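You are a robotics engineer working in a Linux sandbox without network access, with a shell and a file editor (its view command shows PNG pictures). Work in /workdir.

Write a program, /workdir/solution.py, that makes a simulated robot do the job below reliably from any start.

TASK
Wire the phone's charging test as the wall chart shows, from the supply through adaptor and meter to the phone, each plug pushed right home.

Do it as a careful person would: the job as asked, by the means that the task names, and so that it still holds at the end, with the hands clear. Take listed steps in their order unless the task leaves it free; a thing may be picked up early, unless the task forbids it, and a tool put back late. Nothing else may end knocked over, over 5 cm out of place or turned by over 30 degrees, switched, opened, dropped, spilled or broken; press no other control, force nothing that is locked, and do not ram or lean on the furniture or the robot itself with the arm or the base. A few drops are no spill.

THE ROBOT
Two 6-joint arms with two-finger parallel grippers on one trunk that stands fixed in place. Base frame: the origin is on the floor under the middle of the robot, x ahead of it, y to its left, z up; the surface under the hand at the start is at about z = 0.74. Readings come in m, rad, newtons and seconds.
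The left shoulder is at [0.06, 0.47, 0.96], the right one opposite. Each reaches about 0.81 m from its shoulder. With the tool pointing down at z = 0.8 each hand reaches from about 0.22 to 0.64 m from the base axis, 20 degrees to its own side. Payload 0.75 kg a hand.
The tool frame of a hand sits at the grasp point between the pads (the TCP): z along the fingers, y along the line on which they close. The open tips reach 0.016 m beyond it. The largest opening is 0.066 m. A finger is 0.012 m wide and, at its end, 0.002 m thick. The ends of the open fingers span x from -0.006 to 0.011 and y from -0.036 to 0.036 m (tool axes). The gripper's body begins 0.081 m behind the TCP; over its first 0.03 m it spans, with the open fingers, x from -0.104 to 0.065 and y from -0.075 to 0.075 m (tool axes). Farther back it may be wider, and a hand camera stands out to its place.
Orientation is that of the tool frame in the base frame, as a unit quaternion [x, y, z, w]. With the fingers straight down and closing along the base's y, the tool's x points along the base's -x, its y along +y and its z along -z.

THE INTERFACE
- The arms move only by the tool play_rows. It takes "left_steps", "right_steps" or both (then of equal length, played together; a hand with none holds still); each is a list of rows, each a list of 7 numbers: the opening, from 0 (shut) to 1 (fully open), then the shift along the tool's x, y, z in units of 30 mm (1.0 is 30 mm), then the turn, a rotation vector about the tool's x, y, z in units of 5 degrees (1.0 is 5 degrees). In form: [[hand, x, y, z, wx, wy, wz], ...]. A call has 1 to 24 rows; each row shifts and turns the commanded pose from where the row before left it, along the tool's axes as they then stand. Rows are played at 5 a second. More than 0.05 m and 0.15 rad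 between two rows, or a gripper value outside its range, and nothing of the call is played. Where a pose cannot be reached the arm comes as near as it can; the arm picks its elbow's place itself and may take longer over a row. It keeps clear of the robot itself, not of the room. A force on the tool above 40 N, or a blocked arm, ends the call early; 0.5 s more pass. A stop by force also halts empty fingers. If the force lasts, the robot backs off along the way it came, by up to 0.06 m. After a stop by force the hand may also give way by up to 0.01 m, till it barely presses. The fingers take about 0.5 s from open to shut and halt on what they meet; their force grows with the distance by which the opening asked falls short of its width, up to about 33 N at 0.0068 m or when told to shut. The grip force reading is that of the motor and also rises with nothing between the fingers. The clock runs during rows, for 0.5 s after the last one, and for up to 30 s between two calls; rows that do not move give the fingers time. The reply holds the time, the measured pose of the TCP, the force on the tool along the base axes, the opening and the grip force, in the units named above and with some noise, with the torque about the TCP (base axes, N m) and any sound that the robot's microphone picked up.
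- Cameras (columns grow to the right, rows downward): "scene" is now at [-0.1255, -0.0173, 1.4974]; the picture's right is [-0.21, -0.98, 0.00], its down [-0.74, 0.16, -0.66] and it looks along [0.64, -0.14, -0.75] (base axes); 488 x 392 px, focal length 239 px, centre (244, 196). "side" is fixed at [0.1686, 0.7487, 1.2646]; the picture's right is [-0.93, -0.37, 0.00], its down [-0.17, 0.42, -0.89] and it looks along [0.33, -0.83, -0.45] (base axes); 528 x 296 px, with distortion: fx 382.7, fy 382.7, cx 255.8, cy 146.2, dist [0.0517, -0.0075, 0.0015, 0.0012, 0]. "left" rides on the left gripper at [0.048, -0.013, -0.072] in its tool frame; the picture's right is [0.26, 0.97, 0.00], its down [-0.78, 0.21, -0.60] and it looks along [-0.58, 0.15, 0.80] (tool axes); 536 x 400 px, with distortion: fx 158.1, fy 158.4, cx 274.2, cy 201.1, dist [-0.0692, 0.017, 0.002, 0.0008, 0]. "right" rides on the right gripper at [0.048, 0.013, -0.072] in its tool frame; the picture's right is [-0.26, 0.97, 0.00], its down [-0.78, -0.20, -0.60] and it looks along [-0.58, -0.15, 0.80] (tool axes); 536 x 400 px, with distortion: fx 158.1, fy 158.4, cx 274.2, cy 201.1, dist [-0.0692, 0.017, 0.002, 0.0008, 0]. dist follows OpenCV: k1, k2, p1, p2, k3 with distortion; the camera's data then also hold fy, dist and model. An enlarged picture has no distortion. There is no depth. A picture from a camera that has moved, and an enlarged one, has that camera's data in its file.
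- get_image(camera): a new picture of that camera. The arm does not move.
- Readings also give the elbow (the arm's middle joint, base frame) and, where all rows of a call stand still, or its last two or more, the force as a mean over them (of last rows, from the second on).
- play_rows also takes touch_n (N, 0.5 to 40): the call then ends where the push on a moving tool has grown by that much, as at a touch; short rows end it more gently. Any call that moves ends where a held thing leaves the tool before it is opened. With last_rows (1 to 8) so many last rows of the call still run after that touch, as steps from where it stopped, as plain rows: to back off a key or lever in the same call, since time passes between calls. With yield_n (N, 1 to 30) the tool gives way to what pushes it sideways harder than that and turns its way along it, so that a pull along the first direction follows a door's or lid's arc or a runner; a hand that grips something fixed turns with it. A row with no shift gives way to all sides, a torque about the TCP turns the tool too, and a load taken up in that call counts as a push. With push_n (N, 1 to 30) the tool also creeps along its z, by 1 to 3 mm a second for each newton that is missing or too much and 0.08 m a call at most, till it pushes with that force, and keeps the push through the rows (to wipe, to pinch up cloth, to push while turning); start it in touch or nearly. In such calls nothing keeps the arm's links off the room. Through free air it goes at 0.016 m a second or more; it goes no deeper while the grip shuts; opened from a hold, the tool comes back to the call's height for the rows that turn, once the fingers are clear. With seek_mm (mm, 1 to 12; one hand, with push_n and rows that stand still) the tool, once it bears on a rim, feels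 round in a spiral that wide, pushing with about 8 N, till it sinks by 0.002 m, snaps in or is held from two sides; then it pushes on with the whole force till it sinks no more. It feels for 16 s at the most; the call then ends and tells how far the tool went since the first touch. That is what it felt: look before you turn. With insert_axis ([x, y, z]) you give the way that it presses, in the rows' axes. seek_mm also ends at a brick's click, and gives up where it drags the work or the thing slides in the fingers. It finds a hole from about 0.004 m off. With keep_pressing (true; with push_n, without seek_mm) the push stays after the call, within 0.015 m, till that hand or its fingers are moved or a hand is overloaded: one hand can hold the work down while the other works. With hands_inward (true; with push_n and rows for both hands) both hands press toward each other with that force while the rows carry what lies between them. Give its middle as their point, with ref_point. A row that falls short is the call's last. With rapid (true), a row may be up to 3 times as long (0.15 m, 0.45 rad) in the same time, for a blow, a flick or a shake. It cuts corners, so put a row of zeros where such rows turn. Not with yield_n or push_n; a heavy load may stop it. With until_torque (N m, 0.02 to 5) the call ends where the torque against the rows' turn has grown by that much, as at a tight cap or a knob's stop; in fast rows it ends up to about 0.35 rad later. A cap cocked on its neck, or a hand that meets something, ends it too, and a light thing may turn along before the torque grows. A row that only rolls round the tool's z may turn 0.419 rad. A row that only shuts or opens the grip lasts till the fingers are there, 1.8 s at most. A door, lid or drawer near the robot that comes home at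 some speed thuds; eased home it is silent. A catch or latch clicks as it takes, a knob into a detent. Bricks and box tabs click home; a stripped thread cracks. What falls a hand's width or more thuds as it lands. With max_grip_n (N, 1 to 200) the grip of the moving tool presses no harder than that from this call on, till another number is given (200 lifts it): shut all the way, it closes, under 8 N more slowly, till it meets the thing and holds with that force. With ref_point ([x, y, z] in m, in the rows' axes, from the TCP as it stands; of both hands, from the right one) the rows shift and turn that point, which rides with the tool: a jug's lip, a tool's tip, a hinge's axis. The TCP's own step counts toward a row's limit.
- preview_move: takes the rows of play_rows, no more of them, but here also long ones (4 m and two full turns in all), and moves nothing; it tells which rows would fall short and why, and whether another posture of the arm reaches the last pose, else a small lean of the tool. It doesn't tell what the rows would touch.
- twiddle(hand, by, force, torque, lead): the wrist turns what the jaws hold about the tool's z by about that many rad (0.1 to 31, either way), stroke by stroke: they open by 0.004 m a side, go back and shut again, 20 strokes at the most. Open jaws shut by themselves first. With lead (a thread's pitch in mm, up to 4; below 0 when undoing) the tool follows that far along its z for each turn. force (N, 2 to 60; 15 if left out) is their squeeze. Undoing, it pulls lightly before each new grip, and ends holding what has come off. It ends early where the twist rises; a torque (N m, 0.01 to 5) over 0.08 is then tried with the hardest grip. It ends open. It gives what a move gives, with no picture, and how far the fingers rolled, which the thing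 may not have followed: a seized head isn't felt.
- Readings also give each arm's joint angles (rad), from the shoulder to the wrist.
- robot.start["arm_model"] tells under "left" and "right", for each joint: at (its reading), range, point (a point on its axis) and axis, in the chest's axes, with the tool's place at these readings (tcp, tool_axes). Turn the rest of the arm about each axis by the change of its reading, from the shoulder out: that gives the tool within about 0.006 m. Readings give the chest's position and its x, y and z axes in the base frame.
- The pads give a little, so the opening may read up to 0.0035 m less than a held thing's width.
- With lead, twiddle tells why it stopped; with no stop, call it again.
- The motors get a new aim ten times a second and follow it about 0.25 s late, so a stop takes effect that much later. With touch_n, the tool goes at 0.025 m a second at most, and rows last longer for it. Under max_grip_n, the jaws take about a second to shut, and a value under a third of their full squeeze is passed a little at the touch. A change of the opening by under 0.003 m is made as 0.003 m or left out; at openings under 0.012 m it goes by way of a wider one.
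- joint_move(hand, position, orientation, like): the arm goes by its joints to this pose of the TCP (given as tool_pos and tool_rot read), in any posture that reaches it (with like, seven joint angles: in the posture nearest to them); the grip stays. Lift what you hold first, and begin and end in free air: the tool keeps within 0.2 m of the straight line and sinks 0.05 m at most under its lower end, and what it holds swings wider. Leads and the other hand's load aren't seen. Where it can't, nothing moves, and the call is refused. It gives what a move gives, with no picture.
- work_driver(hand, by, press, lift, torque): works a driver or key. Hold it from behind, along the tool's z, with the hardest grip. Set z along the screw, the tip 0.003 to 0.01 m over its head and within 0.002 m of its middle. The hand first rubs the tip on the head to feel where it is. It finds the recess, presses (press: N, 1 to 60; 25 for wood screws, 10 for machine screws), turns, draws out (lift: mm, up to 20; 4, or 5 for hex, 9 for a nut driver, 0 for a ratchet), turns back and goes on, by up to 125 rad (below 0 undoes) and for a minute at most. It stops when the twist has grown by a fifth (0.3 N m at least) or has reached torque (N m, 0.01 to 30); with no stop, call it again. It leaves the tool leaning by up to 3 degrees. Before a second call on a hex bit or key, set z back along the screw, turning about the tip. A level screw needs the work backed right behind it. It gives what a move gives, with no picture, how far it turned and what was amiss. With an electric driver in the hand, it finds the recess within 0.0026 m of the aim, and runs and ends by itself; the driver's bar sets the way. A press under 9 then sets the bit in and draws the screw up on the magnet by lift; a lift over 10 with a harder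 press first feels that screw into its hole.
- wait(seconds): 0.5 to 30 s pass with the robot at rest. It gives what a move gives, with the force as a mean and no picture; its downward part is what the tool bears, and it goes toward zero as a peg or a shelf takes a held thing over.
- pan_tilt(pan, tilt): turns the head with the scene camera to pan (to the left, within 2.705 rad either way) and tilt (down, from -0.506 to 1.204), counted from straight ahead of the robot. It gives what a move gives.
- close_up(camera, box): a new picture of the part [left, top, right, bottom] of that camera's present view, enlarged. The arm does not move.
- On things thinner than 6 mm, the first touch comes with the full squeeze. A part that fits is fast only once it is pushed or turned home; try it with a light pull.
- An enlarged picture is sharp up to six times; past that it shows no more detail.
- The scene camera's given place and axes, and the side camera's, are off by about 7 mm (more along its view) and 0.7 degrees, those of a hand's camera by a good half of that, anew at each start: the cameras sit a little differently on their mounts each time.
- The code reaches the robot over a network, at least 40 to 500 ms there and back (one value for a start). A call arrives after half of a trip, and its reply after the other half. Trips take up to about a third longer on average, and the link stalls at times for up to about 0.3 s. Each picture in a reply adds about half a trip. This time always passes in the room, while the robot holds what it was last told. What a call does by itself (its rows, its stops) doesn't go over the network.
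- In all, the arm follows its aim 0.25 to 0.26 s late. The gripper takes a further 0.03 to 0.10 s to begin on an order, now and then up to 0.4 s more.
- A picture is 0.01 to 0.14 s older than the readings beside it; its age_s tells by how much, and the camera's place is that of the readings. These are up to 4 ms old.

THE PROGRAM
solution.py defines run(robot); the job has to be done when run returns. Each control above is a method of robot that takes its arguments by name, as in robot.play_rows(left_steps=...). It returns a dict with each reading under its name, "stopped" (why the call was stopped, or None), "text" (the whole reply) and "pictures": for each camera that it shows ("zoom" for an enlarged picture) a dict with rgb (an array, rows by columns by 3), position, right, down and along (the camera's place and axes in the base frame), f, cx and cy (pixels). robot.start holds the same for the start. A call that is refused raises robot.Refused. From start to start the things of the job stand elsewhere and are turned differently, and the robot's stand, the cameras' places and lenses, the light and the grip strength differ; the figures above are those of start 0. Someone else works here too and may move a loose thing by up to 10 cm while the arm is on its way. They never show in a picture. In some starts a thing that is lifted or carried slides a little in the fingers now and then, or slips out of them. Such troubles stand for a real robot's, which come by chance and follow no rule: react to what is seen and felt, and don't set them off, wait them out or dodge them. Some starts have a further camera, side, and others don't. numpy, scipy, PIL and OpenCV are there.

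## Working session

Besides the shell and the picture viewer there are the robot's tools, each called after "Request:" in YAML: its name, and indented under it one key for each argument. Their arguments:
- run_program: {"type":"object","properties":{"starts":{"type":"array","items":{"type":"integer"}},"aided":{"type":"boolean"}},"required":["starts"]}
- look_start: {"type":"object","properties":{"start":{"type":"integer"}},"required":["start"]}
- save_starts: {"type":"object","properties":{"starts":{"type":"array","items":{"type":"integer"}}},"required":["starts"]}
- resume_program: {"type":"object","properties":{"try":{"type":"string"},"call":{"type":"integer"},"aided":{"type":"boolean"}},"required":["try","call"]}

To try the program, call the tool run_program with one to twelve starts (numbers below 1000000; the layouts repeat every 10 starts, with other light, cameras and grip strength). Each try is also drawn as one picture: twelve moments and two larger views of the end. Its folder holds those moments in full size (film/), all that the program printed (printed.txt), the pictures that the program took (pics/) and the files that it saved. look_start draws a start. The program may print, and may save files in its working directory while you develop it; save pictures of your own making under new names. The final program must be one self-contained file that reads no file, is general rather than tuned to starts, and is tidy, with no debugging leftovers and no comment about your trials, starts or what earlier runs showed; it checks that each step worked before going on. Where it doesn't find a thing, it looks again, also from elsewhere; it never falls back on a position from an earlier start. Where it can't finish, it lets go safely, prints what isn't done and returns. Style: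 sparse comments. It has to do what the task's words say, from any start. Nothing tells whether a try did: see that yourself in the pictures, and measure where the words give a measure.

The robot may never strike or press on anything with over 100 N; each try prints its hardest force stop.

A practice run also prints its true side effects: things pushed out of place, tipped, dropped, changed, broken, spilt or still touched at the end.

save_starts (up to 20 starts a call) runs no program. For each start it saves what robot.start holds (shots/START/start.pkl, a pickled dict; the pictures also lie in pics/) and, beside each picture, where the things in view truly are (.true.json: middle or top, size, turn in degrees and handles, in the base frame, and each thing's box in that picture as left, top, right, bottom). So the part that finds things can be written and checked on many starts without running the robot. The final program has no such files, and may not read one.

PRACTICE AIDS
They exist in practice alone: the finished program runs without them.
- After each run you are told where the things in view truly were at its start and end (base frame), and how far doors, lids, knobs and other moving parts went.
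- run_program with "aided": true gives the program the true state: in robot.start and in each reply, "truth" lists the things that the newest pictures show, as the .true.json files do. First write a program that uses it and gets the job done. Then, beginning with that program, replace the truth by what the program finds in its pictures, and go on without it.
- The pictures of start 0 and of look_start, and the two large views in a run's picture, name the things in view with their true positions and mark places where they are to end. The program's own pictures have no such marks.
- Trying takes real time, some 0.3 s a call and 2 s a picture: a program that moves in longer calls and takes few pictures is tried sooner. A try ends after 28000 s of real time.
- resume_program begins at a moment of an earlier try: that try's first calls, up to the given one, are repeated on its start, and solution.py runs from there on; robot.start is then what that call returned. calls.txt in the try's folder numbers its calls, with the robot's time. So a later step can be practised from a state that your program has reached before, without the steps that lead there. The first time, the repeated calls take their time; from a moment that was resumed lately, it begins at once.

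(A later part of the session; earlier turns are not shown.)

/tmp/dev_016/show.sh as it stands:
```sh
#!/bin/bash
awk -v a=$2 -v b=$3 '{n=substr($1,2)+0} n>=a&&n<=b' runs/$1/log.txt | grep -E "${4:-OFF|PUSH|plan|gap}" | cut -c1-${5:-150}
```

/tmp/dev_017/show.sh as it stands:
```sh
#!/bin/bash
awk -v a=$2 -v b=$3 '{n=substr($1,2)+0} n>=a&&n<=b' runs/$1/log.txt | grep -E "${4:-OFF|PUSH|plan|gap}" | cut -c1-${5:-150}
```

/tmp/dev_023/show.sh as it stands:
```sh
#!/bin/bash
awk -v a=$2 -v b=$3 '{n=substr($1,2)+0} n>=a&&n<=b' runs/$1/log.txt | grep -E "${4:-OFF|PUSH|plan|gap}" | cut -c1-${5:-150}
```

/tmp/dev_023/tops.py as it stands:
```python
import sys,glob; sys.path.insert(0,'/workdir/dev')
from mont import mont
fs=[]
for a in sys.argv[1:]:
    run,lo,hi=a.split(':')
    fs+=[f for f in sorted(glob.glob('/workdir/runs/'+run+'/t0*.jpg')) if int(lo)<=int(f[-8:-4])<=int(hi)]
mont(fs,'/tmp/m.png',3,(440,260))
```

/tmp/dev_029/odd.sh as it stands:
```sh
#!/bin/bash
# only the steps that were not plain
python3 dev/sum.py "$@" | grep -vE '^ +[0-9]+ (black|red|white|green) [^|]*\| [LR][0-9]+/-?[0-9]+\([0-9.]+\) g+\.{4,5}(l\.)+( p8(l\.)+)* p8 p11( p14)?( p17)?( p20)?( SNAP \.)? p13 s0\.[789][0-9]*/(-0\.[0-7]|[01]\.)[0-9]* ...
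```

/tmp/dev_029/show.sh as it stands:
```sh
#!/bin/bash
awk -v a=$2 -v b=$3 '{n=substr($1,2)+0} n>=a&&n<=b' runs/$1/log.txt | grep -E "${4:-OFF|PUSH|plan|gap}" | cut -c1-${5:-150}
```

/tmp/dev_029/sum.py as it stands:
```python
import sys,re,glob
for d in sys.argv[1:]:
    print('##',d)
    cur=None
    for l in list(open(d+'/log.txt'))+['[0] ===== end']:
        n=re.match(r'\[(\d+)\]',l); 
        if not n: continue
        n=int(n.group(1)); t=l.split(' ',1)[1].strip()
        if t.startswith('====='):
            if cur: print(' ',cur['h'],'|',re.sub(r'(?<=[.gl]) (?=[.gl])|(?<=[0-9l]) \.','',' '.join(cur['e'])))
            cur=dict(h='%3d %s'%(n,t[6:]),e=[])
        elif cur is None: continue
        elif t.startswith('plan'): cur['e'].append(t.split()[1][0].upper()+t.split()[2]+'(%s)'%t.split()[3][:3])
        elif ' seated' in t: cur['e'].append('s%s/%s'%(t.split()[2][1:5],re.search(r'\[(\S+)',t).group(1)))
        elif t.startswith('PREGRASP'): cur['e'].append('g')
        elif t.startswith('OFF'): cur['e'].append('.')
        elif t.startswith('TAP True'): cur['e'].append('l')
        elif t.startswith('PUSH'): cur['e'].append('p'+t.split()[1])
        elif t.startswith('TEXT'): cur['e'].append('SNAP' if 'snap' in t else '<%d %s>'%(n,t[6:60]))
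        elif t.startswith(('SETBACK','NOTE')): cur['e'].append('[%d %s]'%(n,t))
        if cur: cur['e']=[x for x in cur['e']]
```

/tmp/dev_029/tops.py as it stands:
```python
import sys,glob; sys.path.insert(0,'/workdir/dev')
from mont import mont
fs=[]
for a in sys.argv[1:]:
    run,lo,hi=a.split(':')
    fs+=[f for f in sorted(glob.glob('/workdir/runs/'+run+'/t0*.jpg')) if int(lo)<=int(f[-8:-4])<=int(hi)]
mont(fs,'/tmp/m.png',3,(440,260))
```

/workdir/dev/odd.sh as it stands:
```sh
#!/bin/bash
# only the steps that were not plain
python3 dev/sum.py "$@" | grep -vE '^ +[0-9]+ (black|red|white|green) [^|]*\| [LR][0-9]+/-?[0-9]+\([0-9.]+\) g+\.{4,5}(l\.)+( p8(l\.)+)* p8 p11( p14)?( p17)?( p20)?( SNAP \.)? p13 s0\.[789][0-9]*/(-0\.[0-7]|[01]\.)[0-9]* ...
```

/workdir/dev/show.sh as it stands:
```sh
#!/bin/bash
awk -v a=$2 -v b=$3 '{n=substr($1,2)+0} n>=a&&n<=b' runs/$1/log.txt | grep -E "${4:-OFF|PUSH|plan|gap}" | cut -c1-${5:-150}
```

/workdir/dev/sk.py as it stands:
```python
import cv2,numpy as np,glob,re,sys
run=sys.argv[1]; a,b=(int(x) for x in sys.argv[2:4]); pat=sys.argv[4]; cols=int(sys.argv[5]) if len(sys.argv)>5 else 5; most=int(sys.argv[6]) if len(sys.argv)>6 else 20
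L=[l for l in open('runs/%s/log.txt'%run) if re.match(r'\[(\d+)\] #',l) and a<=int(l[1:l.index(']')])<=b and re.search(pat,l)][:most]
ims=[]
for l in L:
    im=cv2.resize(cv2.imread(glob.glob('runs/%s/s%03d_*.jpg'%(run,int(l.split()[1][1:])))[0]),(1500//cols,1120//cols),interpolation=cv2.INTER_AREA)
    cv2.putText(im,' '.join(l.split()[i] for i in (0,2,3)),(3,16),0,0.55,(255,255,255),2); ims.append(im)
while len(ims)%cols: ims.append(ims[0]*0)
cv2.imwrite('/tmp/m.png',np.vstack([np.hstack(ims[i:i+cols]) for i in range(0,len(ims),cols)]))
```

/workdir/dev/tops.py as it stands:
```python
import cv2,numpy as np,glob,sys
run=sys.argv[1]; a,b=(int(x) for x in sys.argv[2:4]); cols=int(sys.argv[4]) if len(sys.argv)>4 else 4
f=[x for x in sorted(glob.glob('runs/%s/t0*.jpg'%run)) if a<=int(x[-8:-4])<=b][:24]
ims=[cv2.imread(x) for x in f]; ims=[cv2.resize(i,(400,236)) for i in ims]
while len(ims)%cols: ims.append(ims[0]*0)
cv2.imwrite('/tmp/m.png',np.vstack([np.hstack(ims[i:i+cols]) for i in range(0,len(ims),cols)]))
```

Request:
run_program:
  starts: [50,60,70,80,52,62,72,54,64,55,65,35]

```text
start 50: the program ran to its end; ended at 1045 s after 665 calls; force stops 0; side effects: ts white lead is still touched; picture: runs/034_start50/film.png
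truly, at the start (base frame, m): black lead middle [0.261, 0.118, 0.744]; black test plug middle [0.349, 0.214, 0.745], turned -56.0 degrees; black test plug middle [0.375, 0.131, 0.745], turned -60.0 degrees; red lead middle [0.298, 0.027, 0.744]; red test plug middle [0.423, 0.025, 0.745], turned -107.0 degrees; red test plug middle [0.391, -0.05, 0.745], turned -112.0 degrees; white lead middle [0.33, -0.081, 0.742]; white wide plug middle [0.448, -0.077, 0.744], turned -108.0 degrees; white narrow plug middle [0.423, -0.153, 0.744], turned -108.0 degrees; green lead middle [0.263, -0.268, 0.742]; green wide plug middle [0.367, -0.212, 0.744], turned -82.0 degrees; green narrow plug middle [0.378, -0.292, 0.744], turned -82.0 degrees; purple lens cloth middle [0.493, 0.44, 0.754], its own corners [[0.519, 0.474, 0.741], [0.48, 0.554, 0.741], [0.355, 0.45, 0.757], [0.472, 0.389, 0.741]], 44% lying open
truly, at the end (base frame, m): black lead middle [0.361, 0.162, 0.763]; black test plug middle [0.469, 0.243, 0.782], turned -90.0 degrees; black test plug middle [0.469, 0.08, 0.782], turned -90.0 degrees; red lead middle [0.361, 0.119, 0.762]; red test plug middle [0.469, 0.193, 0.782], turned -90.0 degrees; red test plug middle [0.469, 0.033, 0.782], turned -90.0 degrees; white lead middle [0.236, 0.021, 0.765]; white wide plug middle [0.363, -0.016, 0.747], turned -105.0 degrees; white narrow plug middle [0.294, -0.027, 0.745], turned -87.0 degrees; green lead middle [0.361, -0.262, 0.761]; green wide plug middle [0.468, -0.197, 0.782], turned -90.0 degrees; green narrow plug middle [0.467, -0.332, 0.782], turned -90.0 degrees; pink polishing cloth middle [0.289, 0.506, 0.758], its own corners [[0.293, 0.426, 0.741], [0.229, 0.52, 0.741], [0.258, 0.617, 0.752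], [0.335, 0.453, 0.741]], 38% lying open
red test plug into supply +: the white cord is in the way
white narrow plug into meter IN: the plug does not lie well in the fingers
white narrow plug into meter IN: the fingers have not closed on the narrow plug
white narrow plug into meter IN: the right hand is caught
white narrow plug into meter IN: the right hand is caught
white narrow plug into meter IN: the right hand is caught
white narrow plug into meter IN: the right hand is caught
white narrow plug into meter IN: the right hand is caught
white narrow plug into meter IN: the right hand is caught
white narrow plug into meter IN: the right hand is caught
white narrow plug into meter IN: the right hand is caught
white narrow plug into meter IN: the right hand is caught
white wide plug into adaptor OUT: the right hand is caught
white wide plug into adaptor OUT: out of the left hand's reach
white wide plug into adaptor OUT: the right hand is caught
white wide plug into adaptor OUT: the right hand is caught
white wide plug into adaptor OUT: the right hand is caught
white wide plug into adaptor OUT: the right hand is caught
white wide plug into adaptor OUT: the right hand is caught
white wide plug into adaptor OUT: out of the left hand's reach
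white wide plug into adaptor OUT: the right hand is caught
white wide plug into adaptor OUT: the right hand is caught
white wide plug into adaptor OUT: the right hand is caught
white wide plug into adaptor OUT: the right hand is caught
white wide plug into adaptor OUT: the right hand is caught
white wide plug into adaptor OUT: the right hand is caught
white wide plug into adaptor OUT: the right hand is caught
white wide plug into adaptor OUT: the right hand is caught
white narrow plug into meter IN: the right hand is caught
white narrow plug into meter IN: the right hand is caught
white narrow plug into meter IN: the right hand is caught
white narrow plug into meter IN: the right hand is caught
white narrow plug into meter IN: the right hand is caught
Not done: white wide plug into adaptor OUT; white narrow plug into meter IN

start 60: the program ran to its end; ended at 703 s after 399 calls; force stops 0; side effects: none; picture: runs/034_start60/film.png
truly, at the start (base frame, m): black lead middle [0.261, 0.118, 0.744]; black test plug middle [0.349, 0.213, 0.745], turned -56.0 degrees; black test plug middle [0.375, 0.131, 0.745], turned -60.0 degrees; red lead middle [0.298, 0.026, 0.744]; red test plug middle [0.423, 0.025, 0.745], turned -107.0 degrees; red test plug middle [0.391, -0.05, 0.745], turned -112.0 degrees; white lead middle [0.33, -0.081, 0.742]; white wide plug middle [0.448, -0.078, 0.744], turned -108.0 degrees; white narrow plug middle [0.423, -0.153, 0.744], turned -108.0 degrees; green lead middle [0.263, -0.268, 0.742]; green wide plug middle [0.367, -0.212, 0.744], turned -82.0 degrees; green narrow plug middle [0.378, -0.292, 0.744], turned -82.0 degrees
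truly, at the end (base frame, m): black lead middle [0.361, 0.162, 0.76]; black test plug middle [0.469, 0.242, 0.782], turned -90.0 degrees; black test plug middle [0.469, 0.079, 0.782], turned -90.0 degrees; red lead middle [0.378, 0.114, 0.766]; red test plug middle [0.469, 0.032, 0.782], turned -90.0 degrees; red test plug middle [0.469, 0.192, 0.782], turned -90.0 degrees; white lead middle [0.36, -0.077, 0.761]; white wide plug middle [0.468, -0.023, 0.782], turned -90.0 degrees; white narrow plug middle [0.467, -0.138, 0.782], turned -90.0 degrees; green lead middle [0.361, -0.262, 0.761]; green wide plug middle [0.468, -0.197, 0.782], turned -90.0 degrees; green narrow plug middle [0.467, -0.332, 0.782], turned -90.0 degrees
red test plug into supply +: the test plug is not where it was
red test plug into supply +: the white cord is in the way
All eight plugs are home.

start 70: the program ran to its end; ended at 824 s after 479 calls; force stops 1, the hardest at 40 N; side effects: none; picture: runs/034_start70/film.png
truly, at the start (base frame, m): black lead middle [0.261, 0.118, 0.744]; black test plug middle [0.349, 0.213, 0.745], turned -56.0 degrees; black test plug middle [0.375, 0.131, 0.745], turned -60.0 degrees; red lead middle [0.298, 0.026, 0.744]; red test plug middle [0.423, 0.025, 0.745], turned -107.0 degrees; red test plug middle [0.391, -0.05, 0.745], turned -112.0 degrees; white lead middle [0.33, -0.081, 0.742]; white wide plug middle [0.448, -0.078, 0.744], turned -108.0 degrees; white narrow plug middle [0.423, -0.153, 0.744], turned -108.0 degrees; green lead middle [0.263, -0.268, 0.742]; green wide plug middle [0.367, -0.212, 0.744], turned -82.0 degrees; green narrow plug middle [0.378, -0.292, 0.744], turned -82.0 degrees
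truly, at the end (base frame, m): black lead middle [0.361, 0.16, 0.763]; black test plug middle [0.469, 0.242, 0.782], turned -90.0 degrees; black test plug middle [0.469, 0.08, 0.782], turned -90.0 degrees; red lead middle [0.361, 0.118, 0.762]; red test plug middle [0.469, 0.192, 0.782], turned -90.0 degrees; red test plug middle [0.469, 0.033, 0.782], turned -90.0 degrees; white lead middle [0.36, -0.077, 0.761]; white wide plug middle [0.468, -0.023, 0.782], turned -90.0 degrees; white narrow plug middle [0.467, -0.137, 0.782], turned -90.0 degrees; green lead middle [0.361, -0.263, 0.761]; green wide plug middle [0.467, -0.197, 0.782], turned -90.0 degrees; green narrow plug middle [0.467, -0.333, 0.782], turned -90.0 degrees
red test plug into supply +: the white cord is in the way
red test plug into adaptor +: the white cord is in the way
red test plug into adaptor +: the black cord is in the way
All eight plugs are home.

start 80: the program ran to its end; ended at 839 s after 446 calls; force stops 0; side effects: none; picture: runs/034_start80/film.png
truly, at the start (base frame, m): black lead middle [0.261, 0.118, 0.744]; black test plug middle [0.349, 0.213, 0.745], turned -56.0 degrees; black test plug middle [0.375, 0.131, 0.745], turned -60.0 degrees; red lead middle [0.298, 0.026, 0.744]; red test plug middle [0.423, 0.025, 0.745], turned -107.0 degrees; red test plug middle [0.391, -0.05, 0.745], turned -112.0 degrees; white lead middle [0.33, -0.081, 0.742]; white wide plug middle [0.448, -0.078, 0.744], turned -108.0 degrees; white narrow plug middle [0.423, -0.153, 0.744], turned -108.0 degrees; green lead middle [0.263, -0.268, 0.742]; green wide plug middle [0.367, -0.212, 0.744], turned -82.0 degrees; green narrow plug middle [0.378, -0.292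, 0.744], turned -82.0 degrees
truly, at the end (base frame, m): black lead middle [0.361, 0.161, 0.762]; black test plug middle [0.469, 0.242, 0.782], turned -90.0 degrees; black test plug middle [0.469, 0.08, 0.782], turned -90.0 degrees; red lead middle [0.361, 0.117, 0.762]; red test plug middle [0.469, 0.192, 0.782], turned -90.0 degrees; red test plug middle [0.469, 0.033, 0.782], turned -90.0 degrees; white lead middle [0.36, -0.078, 0.762]; white wide plug middle [0.467, -0.023, 0.782], turned -90.0 degrees; white narrow plug middle [0.467, -0.137, 0.782], turned -90.0 degrees; green lead middle [0.36, -0.262, 0.761]; green wide plug middle [0.467, -0.198, 0.782], turned -90.0 degrees; green narrow plug middle [0.467, -0.332, 0.782], turned -90.0 degrees
red test plug into supply +: the white cord is in the way
red test plug into adaptor +: the white cord is in the way
red test plug into adaptor +: the black cord is in the way
All eight plugs are home.

start 52: the program ran to its end; ended at 728 s after 378 calls; force stops 0; side effects: none; picture: runs/034_start52/film.png
truly, at the start (base frame, m): black lead middle [0.317, 0.26, 0.743]; black test plug middle [0.417, 0.329, 0.745], turned -74.0 degrees; black test plug middle [0.437, 0.252, 0.745], turned -77.0 degrees; red lead middle [0.319, 0.166, 0.744]; red test plug middle [0.441, 0.178, 0.745], turned -102.0 degrees; red test plug middle [0.42, 0.1, 0.745], turned -108.0 degrees; white lead middle [0.371, 0.062, 0.742]; white wide plug middle [0.489, 0.074, 0.744], turned -103.0 degrees; white narrow plug middle [0.468, -0.003, 0.744], turned -104.0 degrees; green lead middle [0.38, -0.149, 0.742]; green wide plug middle [0.486, -0.098, 0.744], turned -84.0 degrees; green narrow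 plug middle [0.494, -0.177, 0.744], turned -84.0 degrees; purple lens cloth middle [0.543, 0.59, 0.754], its own corners [[0.569, 0.624, 0.741], [0.53, 0.704, 0.741], [0.405, 0.6, 0.757], [0.523, 0.539, 0.741]], 44% lying open; pink polishing cloth middle [0.34, 0.656, 0.758], its own corners [[0.343, 0.575, 0.741], [0.279, 0.669, 0.741], [0.308, 0.767, 0.752], [0.385, 0.603, 0.741]], 38% lying open
truly, at the end (base frame, m): black lead middle [0.411, 0.313, 0.761]; black test plug middle [0.519, 0.392, 0.782], turned -90.0 degrees; black test plug middle [0.519, 0.229, 0.782], turned -90.0 degrees; red lead middle [0.41, 0.264, 0.762]; red test plug middle [0.519, 0.342, 0.782], turned -90.0 degrees; red test plug middle [0.519, 0.183, 0.782], turned -90.0 degrees; white lead middle [0.41, 0.073, 0.762]; white wide plug middle [0.518, 0.128, 0.782], turned -90.0 degrees; white narrow plug middle [0.517, 0.013, 0.782], turned -90.0 degrees; green lead middle [0.411, -0.113, 0.761]; green wide plug middle [0.518, -0.048, 0.782], turned -90.0 degrees; green narrow plug middle [0.517, -0.183, 0.782], turned -90.0 degrees; pink polishing cloth middle [0.34, 0.656, 0.758], its own corners [[0.343, 0.575, 0.741], [0.279, 0.669, 0.741], [0.308, 0.767, 0.752], [0.385, 0.603, 0.741]], 38% lying open
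red test plug into adaptor +: the white cord is in the way
All eight plugs are home.

start 62: the program ran to its end; ended at 613 s after 421 calls; force stops 0; side effects: none; picture: runs/034_start62/film.png
truly, at the start (base frame, m): black lead middle [0.316, 0.26, 0.743]; black test plug middle [0.417, 0.329, 0.745], turned -74.0 degrees; black test plug middle [0.437, 0.252, 0.745], turned -77.0 degrees; red lead middle [0.319, 0.166, 0.744]; red test plug middle [0.441, 0.178, 0.745], turned -102.0 degrees; red test plug middle [0.42, 0.1, 0.745], turned -108.0 degrees; white lead middle [0.371, 0.063, 0.742]; white wide plug middle [0.489, 0.074, 0.744], turned -103.0 degrees; white narrow plug middle [0.468, -0.003, 0.744], turned -104.0 degrees; green lead middle [0.38, -0.149, 0.742]; green wide plug middle [0.486, -0.097, 0.744], turned -84.0 degrees; green narrow plug middle [0.494, -0.177, 0.744], turned -84.0 degrees; purple lens cloth middle [0.543, 0.59, 0.754], its own corners [[0.569, 0.624, 0.741], [0.53, 0.704, 0.741], [0.405, 0.6, 0.757], [0.522, 0.539, 0.741]], 44% lying open; pink polishing cloth middle [0.339, 0.656, 0.758], its own corners [[0.343, 0.576, 0.741], [0.279, 0.67, 0.741], [0.308, 0.767, 0.752], [0.385, 0.603, 0.741]], 38% lying open
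truly, at the end (base frame, m): black lead middle [0.411, 0.313, 0.761]; black test plug middle [0.519, 0.393, 0.782], turned -90.0 degrees; black test plug middle [0.519, 0.23, 0.782], turned -90.0 degrees; red lead middle [0.41, 0.264, 0.762]; red test plug middle [0.519, 0.343, 0.782], turned -90.0 degrees; red test plug middle [0.519, 0.183, 0.782], turned -90.0 degrees; white lead middle [0.41, 0.073, 0.761]; white wide plug middle [0.517, 0.128, 0.782], turned -90.0 degrees; white narrow plug middle [0.517, 0.013, 0.782], turned -90.0 degrees; green lead middle [0.411, -0.113, 0.761]; green wide plug middle [0.518, -0.048, 0.782], turned -90.0 degrees; green narrow plug middle [0.517, -0.183, 0.782], turned -90.0 degrees; pink polishing cloth middle [0.339, 0.656, 0.758], its own corners [[0.343, 0.576, 0.741], [0.279, 0.67, 0.741], [0.308, 0.767, 0.752], [0.385, 0.603, 0.741]], 38% lying open
red test plug into adaptor +: the white cord is in the way
All eight plugs are home.

start 72: the program ran to its end; ended at 605 s after 395 calls; force stops 0; side effects: none; picture: runs/034_start72/film.png
truly, at the start (base frame, m): black lead middle [0.317, 0.26, 0.743]; black test plug middle [0.417, 0.329, 0.745], turned -74.0 degrees; black test plug middle [0.437, 0.252, 0.745], turned -77.0 degrees; red lead middle [0.319, 0.166, 0.744]; red test plug middle [0.441, 0.178, 0.745], turned -102.0 degrees; red test plug middle [0.42, 0.1, 0.745], turned -108.0 degrees; white lead middle [0.371, 0.062, 0.742]; white wide plug middle [0.489, 0.074, 0.744], turned -103.0 degrees; white narrow plug middle [0.468, -0.003, 0.744], turned -104.0 degrees; green lead middle [0.38, -0.149, 0.742]; green wide plug middle [0.486, -0.098, 0.744], turned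 -84.0 degrees; green narrow plug middle [0.494, -0.177, 0.744], turned -84.0 degrees
truly, at the end (base frame, m): black lead middle [0.411, 0.313, 0.761]; black test plug middle [0.519, 0.392, 0.782], turned -90.0 degrees; black test plug middle [0.519, 0.23, 0.782], turned -90.0 degrees; red lead middle [0.411, 0.264, 0.762]; red test plug middle [0.519, 0.342, 0.782], turned -90.0 degrees; red test plug middle [0.519, 0.182, 0.782], turned -90.0 degrees; white lead middle [0.41, 0.073, 0.762]; white wide plug middle [0.518, 0.128, 0.782], turned -90.0 degrees; white narrow plug middle [0.517, 0.013, 0.782], turned -90.0 degrees; green lead middle [0.411, -0.113, 0.761]; green wide plug middle [0.518, -0.048, 0.782], turned -90.0 degrees; green narrow plug middle [0.517, -0.183, 0.782], turned -90.0 degrees; pink polishing cloth middle [0.34, 0.656, 0.758], its own corners [[0.343, 0.575, 0.741], [0.279, 0.669, 0.741], [0.308, 0.767, 0.752], [0.385, 0.603, 0.741]], 38% lying open
red test plug into adaptor +: the white cord is in the way
All eight plugs are home.

start 54: the program ran to its end; ended at 887 s after 511 calls; force stops 0; side effects: none; picture: runs/034_start54/film.png
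truly, at the start (base frame, m): black lead middle [0.281, 0.27, 0.743]; black test plug middle [0.402, 0.275, 0.745], turned -106.0 degrees; black test plug middle [0.38, 0.199, 0.746], turned -106.0 degrees; red lead middle [0.383, 0.18, 0.743]; red test plug middle [0.494, 0.244, 0.745], turned -110.0 degrees; red test plug middle [0.466, 0.168, 0.745], turned -110.0 degrees; white lead middle [0.327, -0.006, 0.742]; white wide plug middle [0.44, -0.042, 0.744], turned -127.0 degrees; white narrow plug middle [0.391, -0.105, 0.744], turned -127.0 degrees; green lead middle [0.326, -0.286, 0.742]; green wide plug middle [0.441, -0.256, 0.744], turned -95.0 degrees; green narrow plug middle [0.433, -0.336, 0.744], turned -95.0 degrees
truly, at the end (base frame, m): black lead middle [0.412, 0.207, 0.759]; black test plug middle [0.519, 0.292, 0.782], turned -90.0 degrees; black test plug middle [0.519, 0.13, 0.782], turned -90.0 degrees; red lead middle [0.468, 0.149, 0.776]; red test plug middle [0.519, 0.082, 0.782], turned -91.0 degrees; red test plug middle [0.519, 0.242, 0.782], turned -90.0 degrees; white lead middle [0.41, -0.027, 0.761]; white wide plug middle [0.517, 0.027, 0.782], turned -90.0 degrees; white narrow plug middle [0.517, -0.088, 0.782], turned -90.0 degrees; green lead middle [0.411, -0.213, 0.761]; green wide plug middle [0.518, -0.148, 0.782], turned -90.0 degrees; green narrow plug middle [0.517, -0.283, 0.782], turned -90.0 degrees; pink polishing cloth middle [0.34, 0.556, 0.758], its own corners [[0.343, 0.475, 0.741], [0.279, 0.569, 0.741], [0.308, 0.667, 0.752], [0.385, 0.503, 0.741]], 38% lying open
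black test plug into adaptor -: the red cord is in the way
red test plug into supply +: the white cord is in the way
red test plug into adaptor +: the left arm is stopped: stopped in row 3 (left hand): the held thing left the tool; the commanded pose is now the measured one
All eight plugs are home.

start 64: the program ran to its end; ended at 644 s after 423 calls; force stops 0; side effects: none; picture: runs/034_start64/film.png
truly, at the start (base frame, m): black lead middle [0.281, 0.27, 0.743]; black test plug middle [0.402, 0.276, 0.745], turned -106.0 degrees; black test plug middle [0.38, 0.199, 0.746], turned -106.0 degrees; red lead middle [0.382, 0.18, 0.743]; red test plug middle [0.494, 0.244, 0.745], turned -110.0 degrees; red test plug middle [0.466, 0.169, 0.745], turned -110.0 degrees; white lead middle [0.327, -0.005, 0.742]; white wide plug middle [0.44, -0.041, 0.744], turned -127.0 degrees; white narrow plug middle [0.391, -0.104, 0.744], turned -127.0 degrees; green lead middle [0.326, -0.286, 0.742]; green wide plug middle [0.441, -0.256, 0.744], turned -95.0 degrees; green narrow plug middle [0.433, -0.335, 0.744], turned -95.0 degrees
truly, at the end (base frame, m): black lead middle [0.423, 0.179, 0.765]; black test plug middle [0.519, 0.293, 0.782], turned -90.0 degrees; black test plug middle [0.519, 0.13, 0.782], turned -90.0 degrees; red lead middle [0.422, 0.144, 0.762]; red test plug middle [0.519, 0.243, 0.782], turned -90.0 degrees; red test plug middle [0.519, 0.083, 0.782], turned -90.0 degrees; white lead middle [0.41, -0.026, 0.761]; white wide plug middle [0.518, 0.027, 0.782], turned -90.0 degrees; white narrow plug middle [0.517, -0.087, 0.782], turned -90.0 degrees; green lead middle [0.411, -0.213, 0.761]; green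 wide plug middle [0.518, -0.147, 0.782], turned -90.0 degrees; green narrow plug middle [0.517, -0.282, 0.782], turned -90.0 degrees; pink polishing cloth middle [0.339, 0.556, 0.758], its own corners [[0.343, 0.476, 0.741], [0.279, 0.57, 0.741], [0.308, 0.667, 0.752], [0.385, 0.503, 0.741]], 38% lying open
black test plug into adaptor -: the red cord is in the way
All eight plugs are home.

start 55: the program ran to its end; ended at 1076 s after 581 calls; force stops 0; side effects: none; picture: runs/034_start55/film.png
truly, at the start (base frame, m): black lead middle [0.254, 0.143, 0.743]; black test plug middle [0.375, 0.16, 0.745], turned -101.0 degrees; black test plug middle [0.359, 0.081, 0.745], turned -101.0 degrees; red lead middle [0.343, 0.041, 0.744]; red test plug middle [0.459, 0.067, 0.745], turned -94.0 degrees; red test plug middle [0.453, -0.013, 0.745], turned -94.0 degrees; white lead middle [0.338, -0.167, 0.743]; white wide plug middle [0.414, -0.075, 0.744], turned -60.0 degrees; white narrow plug middle [0.451, -0.145, 0.744], turned -60.0 degrees; green lead middle [0.386, -0.232, 0.743]; green wide plug middle [0.505, -0.232, 0.744], turned -110.0 degrees; green narrow plug middle [0.477, -0.307, 0.744], turned -110.0 degrees
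truly, at the end (base frame, m): black lead middle [0.411, 0.213, 0.761]; black test plug middle [0.519, 0.292, 0.782], turned -90.0 degrees; black test plug middle [0.519, 0.13, 0.782], turned -90.0 degrees; red lead middle [0.411, 0.167, 0.763]; red test plug middle [0.519, 0.242, 0.782], turned -90.0 degrees; red test plug middle [0.519, 0.083, 0.782], turned -90.0 degrees; white lead middle [0.421, -0.06, 0.761]; white wide plug middle [0.518, 0.028, 0.782], turned -90.0 degrees; white narrow plug middle [0.517, -0.088, 0.782], turned -90.0 degrees; green lead middle [0.421, -0.188, 0.763]; green wide plug middle [0.518, -0.147, 0.782], turned -90.0 degrees; green narrow plug middle [0.517, -0.282, 0.782], turned -90.0 degrees
black test plug into adaptor -: the red cord is in the way
black test plug into adaptor -: joint_move is refused: it found no way there; nothing moved
white wide plug into adaptor OUT: the green cord is in the way
white wide plug into adaptor OUT: the green cord is in the way
white wide plug into adaptor OUT: the plug does not lie well in the fingers
green wide plug into meter OUT: the white cord is in the way
All eight plugs are home.

start 65: the program ran to its end; ended at 592 s after 365 calls; force stops 0; side effects: none; picture: runs/034_start65/film.png
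truly, at the start (base frame, m): black lead middle [0.254, 0.143, 0.743]; black test plug middle [0.375, 0.16, 0.745], turned -101.0 degrees; black test plug middle [0.359, 0.081, 0.745], turned -101.0 degrees; red lead middle [0.343, 0.041, 0.744]; red test plug middle [0.459, 0.067, 0.745], turned -94.0 degrees; red test plug middle [0.453, -0.013, 0.745], turned -94.0 degrees; white lead middle [0.338, -0.167, 0.743]; white wide plug middle [0.414, -0.074, 0.744], turned -60.0 degrees; white narrow plug middle [0.451, -0.145, 0.744], turned -60.0 degrees; green lead middle [0.386, -0.232, 0.743]; green wide plug middle [0.505, -0.232, 0.744], turned -110.0 degrees; green narrow plug middle [0.478, -0.307, 0.744], turned -110.0 degrees; purple lens cloth middle [0.543, 0.49, 0.754], its own corners [[0.569, 0.524, 0.741], [0.53, 0.604, 0.741], [0.405, 0.5, 0.757], [0.522, 0.439, 0.741]], 44% lying open; pink polishing cloth middle [0.339, 0.556, 0.758], its own corners [[0.343, 0.476, 0.741], [0.279, 0.57, 0.741], [0.308, 0.667, 0.752], [0.385, 0.503, 0.741]], 38% lying open
truly, at the end (base frame, m): black lead middle [0.411, 0.212, 0.761]; black test plug middle [0.519, 0.293, 0.782], turned -90.0 degrees; black test plug middle [0.519, 0.13, 0.782], turned -90.0 degrees; red lead middle [0.411, 0.167, 0.763]; red test plug middle [0.519, 0.243, 0.782], turned -90.0 degrees; red test plug middle [0.519, 0.083, 0.782], turned -90.0 degrees; white lead middle [0.414, -0.053, 0.761]; white wide plug middle [0.517, 0.027, 0.782], turned -90.0 degrees; white narrow plug middle [0.517, -0.087, 0.782], turned -90.0 degrees; green lead middle [0.419, -0.185, 0.763]; green wide plug middle [0.518, -0.147, 0.782], turned -90.0 degrees; green narrow plug middle [0.517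, -0.282, 0.782], turned -90.0 degrees
All eight plugs are home.

start 35: the program ran to its end; ended at 578 s after 361 calls; force stops 0; side effects: none; picture: runs/034_start35/film.png
truly, at the start (base frame, m): black lead middle [0.254, 0.143, 0.743]; black test plug middle [0.375, 0.16, 0.745], turned -101.0 degrees; black test plug middle [0.359, 0.081, 0.745], turned -101.0 degrees; red lead middle [0.343, 0.041, 0.744]; red test plug middle [0.459, 0.067, 0.745], turned -94.0 degrees; red test plug middle [0.453, -0.013, 0.745], turned -94.0 degrees; white lead middle [0.338, -0.167, 0.743]; white wide plug middle [0.414, -0.075, 0.744], turned -60.0 degrees; white narrow plug middle [0.451, -0.145, 0.744], turned -60.0 degrees; green lead middle [0.386, -0.232, 0.743]; green wide plug middle [0.505, -0.232, 0.744], turned -110.0 degrees; green narrow plug middle [0.477, -0.307, 0.744], turned -110.0 degrees
truly, at the end (base frame, m): black lead middle [0.411, 0.213, 0.761]; black test plug middle [0.519, 0.292, 0.782], turned -90.0 degrees; black test plug middle [0.519, 0.13, 0.782], turned -90.0 degrees; red lead middle [0.411, 0.167, 0.763]; red test plug middle [0.519, 0.242, 0.782], turned -90.0 degrees; red test plug middle [0.519, 0.083, 0.782], turned -90.0 degrees; white lead middle [0.414, -0.054, 0.761]; white wide plug middle [0.517, 0.027, 0.782], turned -90.0 degrees; white narrow plug middle [0.517, -0.088, 0.782], turned -90.0 degrees; green lead middle [0.419, -0.185, 0.763]; green wide plug middle [0.518, -0.148, 0.782], turned -90.0 degrees; green narrow plug middle [0.517, -0.283, 0.782], turned -90.0 degrees
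green wide plug into meter OUT: the right arm is stopped: stopped in row 10 (right hand): the held thing left the tool; the commanded pose is now the measured one
All eight plugs are home.
```

```bash
cd /workdir; dev/odd.sh runs/034* | grep -v "hand is caught\|left hand's reach" | sed 's/the commanded pose is now the measured one//' | cut -c1-250; python3 dev/tops.py 034_start50 0 330
```

```text
## runs/034_start35
  256 green wide meter OUT | R45/15(0.7) g <271 stopped in row 10 (right hand): the held thingleft th> [274 SETBACK the right arm is stopped: stopped in row 10 (right hand): the held thingleft the tool; ] s0.50/-6.1
## runs/034_start50
   96 red test supply + | L35/0(2.0) gg [111 SETBACK the white cord is in the way] s0.41/-9.9
  153 red test adaptor + | Rshift-white-cord(0.7) g s0.31/-7.4
  258 white narrow meter IN | R40/0(0.1) g....l.l. p8 p11 p14 p17 s0.52/-1.10
  378 check | s0.88/0.298 s0.94/0.078 s0.88/0.542 s0.94/0.213 s0.92/0.081 s0.52/-1.13 s0.88/-0.019 s0.80/-0.034
  386 white narrow meter IN | R35/0(0.0) gg. p8 [412 SETBACK the plug does not lie well in the fingers] s0.42/-0.343
  413 white narrow meter IN | R45/0(0.2) gg [431 SETBACK the fingers have not closed on the narrow plug] s0.5/-0.445
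  467 check | s0.88/0.317 s0.94/0.063 s0.87/0.550 s0.95/0.020 s0.92/0.037 s0.87/0.039 s0.79/0.135
  484 white narrow meter IN | Lshift-white-cord(1.6) g <508 heard: pop)> s0.49/-0.225
  510 check | s0.88/0.293 s0.94/0.418 s0.88/0.191 s0.95/0.172 s0.37/-2.83 s0.87/0.018 s0.79/0.138
  579 white wide adaptor OUT | Lshift-white-cord(2.2) g s0.37/-2.72
  659 check | s0.88/0.301 s0.95/0.281 s0.88/0.394 s0.94/0.016 s0.87/0.018 s0.79/0.161
## runs/034_start52
  136 red test adaptor + | L45/0(0.6) g [149 SETBACK the white cord is in the way] s0.36/-9.3
  150 red test adaptor + | Lshift-white-cord(0.8) g s0.40/-9.2
## runs/034_start54
   60 black test adaptor - | L40/0(0.4) g [73 SETBACK the red cord is in the way] s0.51/3.40
   74 black test adaptor - | Lshift-red-cord(0.4) gg Lshift-red-cord(0.7) g s0.50/3.28
  147 red test supply + | L45/0(0.2) gg [162 SETBACK the white cord is in the way] s0.52/-12.8
  209 red test adaptor + | Lshift-red-test(2.7) g s0.53/-4.8
  230 red test adaptor + | L25/30(1.8) gg <244 stopped in row 3 (left hand): the held thingleft the > [247 SETBACK the left arm is stopped: stopped in row 3 (left hand): the held thingleft the tool; ] s0.55/-11.6
  248 red test adaptor + | L30/30(1.9) gg....l. p8 p11 p14 p17 SNAP . p13 s0.72/-2.50
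  291 red test adaptor + | L40/0(0.2) gg. p8 p11 p14 p17 p13 s0.74/0.100
  322 white wide adaptor OUT | L40/0(0.9) g....l. p8 p11 p14 s0.88/-6.5
  359 white wide adaptor OUT | L35/0(0.8) g. p8 p11 p14 SNAP . p13 s0.92/-0.672
  503 check | s0.89/-0.364 s0.88/-0.197 s0.84/0.047 s0.73/-1.55 s0.93/-0.546 s0.89/-0.096 s0.92/-0.227 s0.82/0.81
## runs/034_start55
   56 black test adaptor - | L45/0(0.8) g [69 SETBACK the red cord is in the way] s0.48/3.41
   70 black test adaptor - | Lshift-red-cord(0.5) [74 SETBACK joint_move is refused: it found no way there; nothing moved] s0.48/3.30
  198 white wide adaptor OUT | Rshift-white-wide(0.4) g s0.44/-6.1
  220 white wide adaptor OUT | Rshift-white-wide(0.4) g s0.49/-6.0
  243 white wide adaptor OUT | Rshift-white-wide(0.7) g s0.50/-6.0
  266 white wide adaptor OUT | Rshift-white-wide(0.5) gg s0.50/-6.0
  292 white wide adaptor OUT | Rshift-white-wide(0.7) g [303 SETBACK the green cord is in the way] s0.45/-6.0
  304 white wide adaptor OUT | Rshift-green-cord(0.8) g s0.51/-6.0
  326 white wide adaptor OUT | Rshift-white-wide(0.7) g [338 SETBACK the green cord is in the way] s0.47/-6.0
  339 white wide adaptor OUT | Rshift-green-cord(1.2) g s0.43/-6.0
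  362 white wide adaptor OUT | L50/30(2.9) g [385 SETBACK the plug does not lie well in the fingers] s0.46/-6.0
  462 green wide meter OUT | Rshift-green-wide(1.6) g [475 SETBACK the white cord is in the way] s0.62/-0.731
  476 green wide meter OUT | Rshift-green-cord(1.0) g s0.62/-6.1
## runs/034_start60
   98 red test supply + | L50/30(1.8) [112 SETBACK the test plug is not where it was] s0.43/-10.7
  113 red test supply + | L35/0(1.8) gg [128 SETBACK the white cord is in the way] s0.41/-6.6
  129 red test supply + | Rshift-white-cord(0.9) g s0.37/-10.5
## runs/034_start62
  140 red test adaptor + | L45/0(1.5) g [153 SETBACK the white cord is in the way] s0.41/-9.2
  154 red test adaptor + | Lshift-white-cord(0.8) g s0.41/-9.2
  220 white wide adaptor OUT | L40/0(0.3) g....l. p8 p11 p14 p17 s0.88/-6.0
  259 white wide adaptor OUT | L35/0(0.1) gg. p8 p11 p14 p17 SNAP . p13 s0.93/0.153
  290 white narrow meter IN | L40/0(1.2) g....l. p8 p11l.l. p8 p11 p14 SNAP . p13 s0.85/-0.127
## runs/034_start64
   56 black test adaptor - | L40/0(0.4) g [69 SETBACK the red cord is in the way] s0.40/-9.4
   70 black test adaptor - | Lshift-red-cord(0.4) gg Lshift-red-cord(0.8) g s0.41/-9.0
  146 red test supply + | L45/0(0.2) g....l. p8 p11 p14 p17 s0.89/-4.9
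  185 red test supply + | L35/0(0.0) ggg. p8 p11 SNAP . p13 s0.86/0.603
## runs/034_start65
   54 black test adaptor - | L45/0(0.8) g....l. p8 p11 p14 p17 SNAP . p13 s0.89/-1.15
   95 black test adaptor - | L35/0(0.1) gg. p8 p11 p14 p17 p13 s0.90/-0.710
## runs/034_start70
   96 red test supply + | L40/0(1.8) gg [111 SETBACK the white cord is in the way] s0.42/-6.3
  153 red test adaptor + | L35/0(2.9) g [166 SETBACK the white cord is in the way] s0.52/-6.1
  167 red test adaptor + | Lshift-red-cord(1.0) gg s0.46/-6.2
  193 red test adaptor + | L45/0(0.5) gg [208 SETBACK the black cord is in the way] s0.50/-5.9
  209 red test adaptor + | Lshift-red-cord(0.3) ggg s0.48/-1.10
  324 white narrow meter IN | R40/0(0.1) g....l. p8 p11 p14 p17 p20 SNAP . p13 <360 stopped in row 2 (right hand): the force on the tool p> s0.87/-1.58
  366 white narrow meter IN | R35/0(0.0) g. p8 p11 p14 p17 p13 s0.87/-0.049
## runs/034_start72
   19 black test supply - | L45/0(0.4) gg....l. p8 p11 p14 p17 p13 SNAP s0.92/0.591
  144 red test adaptor + | L45/0(0.6) g [157 SETBACK the white cord is in the way] s0.39/-9.7
  158 red test adaptor + | Lshift-white-cord(0.9) g s0.39/-9.2
## runs/034_start80
   96 red test supply + | L40/0(0.9) gg [111 SETBACK the white cord is in the way] s0.48/-6.5
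  154 red test adaptor + | L40/0(2.8) gg [169 SETBACK the white cord is in the way] s0.43/-5.6
  170 red test adaptor + | Lshift-red-cord(0.9) gg s0.53/2.26
  195 red test adaptor + | L45/0(0.5) gg [210 SETBACK the black cord is in the way] s0.43/-5.6
  211 red test adaptor + | Lshift-red-cord(0.3) gg s0.45/-10.5
```

View /tmp/m.png

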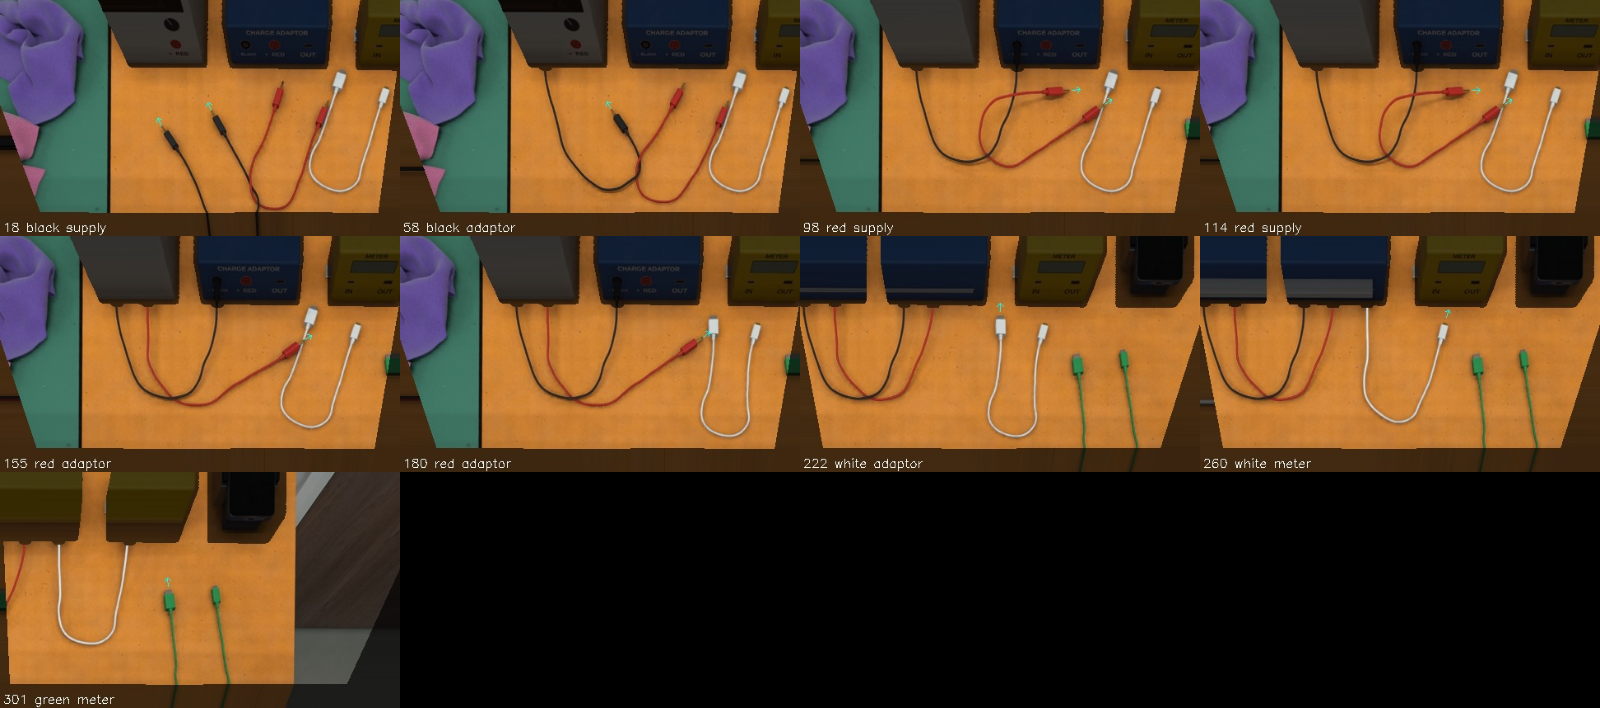

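```bash
cd /workdir; dev/show.sh 034_start50 283 299 'OFF|PUSH|TAP|TEXT|SETB|seated|held' 130; dev/show.sh 034_start50 386 440 '.' 150 | grep -v "clear\|spot"; grep -v "hand is caught" runs/034_start50/printed.txt | cut -c1-200| head; python3 dev/sk.py 034_start50 288 432 'seated|held|sight' 6 30
```

```text
[283] #144 held (0.832 107) [-0.074 0.089 0.077] [0.087 -0.144 0.108]
[283] OFF [1.04 2.93 0.13] [0.490 -0.015 -0.086] [-10.7 -2.0 4.0]
[284] TAP True [0.000 0.200]
[285] #146 held (0.828 107) [-0.060 0.000 0.396] [0.03 -1.48 -0.04]
[285] OFF [1.95 0.32 0.25] [0.23 -1.28 -0.06] [-8.5 -4.9 4.0]
[285] PUSH 8
[287] #148 held (0.85 106) [-0.23 -0.10 1.34] [0.1 -6.4 -0.3]
[287] OFF [2.63 0.76 -0.14] [-0.1 -6.4 -0.1] [-17.4 -11.6 6.1]
[287] PUSH 11
[289] #150 held (0.886 107) [-0.72 0.00 2.06] [0.6 -8.4 -0.1]
[289] OFF [3.47 0.41 -0.01] [-0.0 -8.2 0.6] [-19.1 -10.1 4.9]
[289] PUSH 14
[291] #152 held (0.873 107) [-0.88 0.02 1.74] [0.1 -8.2 -0.0]
[291] OFF [3.5 0.3 -0.3] [-0.6 -8.2 0.7] [-25.6 -14.3 3.3]
[291] PUSH 17
[293] #154 held (0.883 113) [-1.76 0.01 1.15] [0.5 -7.5 0.2]
[293] OFF [3.8 0.5 -0.3] [0.1 -8.5 0.6] [-33.8 -15.8 4.4]
[299] #156 seated (0.525 131) 0.992 [-1.10 1.09 -0.12] (0.514 284)
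[386] #209 seated (0.801 130) 0.986 [-0.034 -0.073 0.100] (0.532 207)
[386] ===== white narrow meter IN
[388] plan right 35/0 0.0362 [0.88 0.62 1.73 -0.99 0.57 1.63] [0.86 0.64 1.69 -0.97 0.57 1.58]
[392] #210 sight (0.91 123) [-3.8 1.7 0.6] [-0.4 -21.1 -2.3] []
[395] #211 sight (0.903 129) [-5.1 4.9 -3.5] [2.88 0.15 0.55] []
[395] PREGRASP [6.2 -3.7 16.5] [-2.82 -0.19 -0.45]
[397] #212 sight (0.895 129) [-1.09 1.01 -0.28] [-0.202 0.271 -0.002] []
[397] PREGRASP [1.1 -1.1 15.0] [0.274 -0.204 -0.227]
[398] settle 0.341 [-4.1 -6.8 5.1]
[400] gap 11.6 [-0.90 2.60 -0.20]
[401] #213 held (0.745 104) [0.95 0.13 -1.22] [-0.92 -1.59 -0.72]
[402] #214 held (0.769 105) [-0.066 0.073 0.027] [-0.035 0.077 0.201]
[402] WIDER (0.275 48) -6.01 (0.409 61) 0.536
[402] #215 device (0.409 61) [5.2 -0.8 -12.3] [0.4 4.7 3.6] (0 0)
[402] OFF [-0.4 0.9 12.3] [-0.4 -4.7 -3.4] [-0.90 2.60 -0.20]
[402] PUSH 8
[404] #216 held (0.582 109) [-0.57 -0.09 -2.25] [-0.0 -7.0 0.0]
[407] settle 1.57 [-5.0 -7.7 10.8]
[412] SETBACK the plug does not lie well in the fingers
[413] #217 seated (0.429 131) 5.68e-05 [-0.343 0.143 -0.065] (0.546 242)
[413] ===== white narrow meter IN
[415] beside black 1.56
[415] plan right 45/0 0.249 [1.22 0.78 1.75 -1.36 0.73 2.23] [0.95 0.68 1.78 -1.41 0.63 2.08]
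[419] #219 sight (0.96 129) [6.3 -4.8 17.3] [-29.5 -15.5 -1.8] []
[422] #220 sight (0.877 124) [2.07 1.53 0.81] [-4.9 0.0 -0.1] []
[422] PREGRASP [-5.4 -2.0 30.1] [4.7 3.2 0.7]
[424] #221 sight (0.876 123) [-0.251 -0.560 -0.413] [-4.7 0.2 -0.0] []
[424] PREGRASP [-1.4 1.6 34.2] [3.8 1.5 2.8]
[425] settle 25 [-1.1 -8.9 5.1]
[427] gap 0 [2.3 10.9 -7.0]
[431] SETBACK the fingers have not closed on the narrow plug
[432] #222 seated (0.5 131) 5.61e-05 [-0.445 0.195 -0.065] (0.536 242)
[432] ===== white narrow meter IN
[434] beside black 1.53
[434] beside black 1.53
[434] plan right 40/0 2.21 [1.20 0.76 1.73 -1.22 0.68 2.07] [0.92 0.66 1.75 -1.22 0.59 1.88]
[436] SETBACK the right hand is caught
[437] #224 seated (0.501 131) 4.73e-05 [-0.369 0.328 -0.086] (0.539 242)
[437] ===== white narrow meter IN
[439] beside black 1.52
[439] plan right shift-white-cord 0.473 [1.00 -0.00 0.00] 0 [1.03 0.78 1.45 -0.05 0.91 -1.94] [1.00 0.72 1.58 -0.05 0.84 -1.88] [0.355 -0.082 0.742] -
red test plug into supply +: the white cord is in the way
white narrow plug into meter IN: the plug does not lie well in the fingers
white narrow plug into meter IN: the fingers have not closed on the narrow plug
white wide plug into adaptor OUT: out of the left hand's reach
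white wide plug into adaptor OUT: out of the left hand's reach
Not done: white wide plug into adaptor OUT; white narrow plug into meter IN
```

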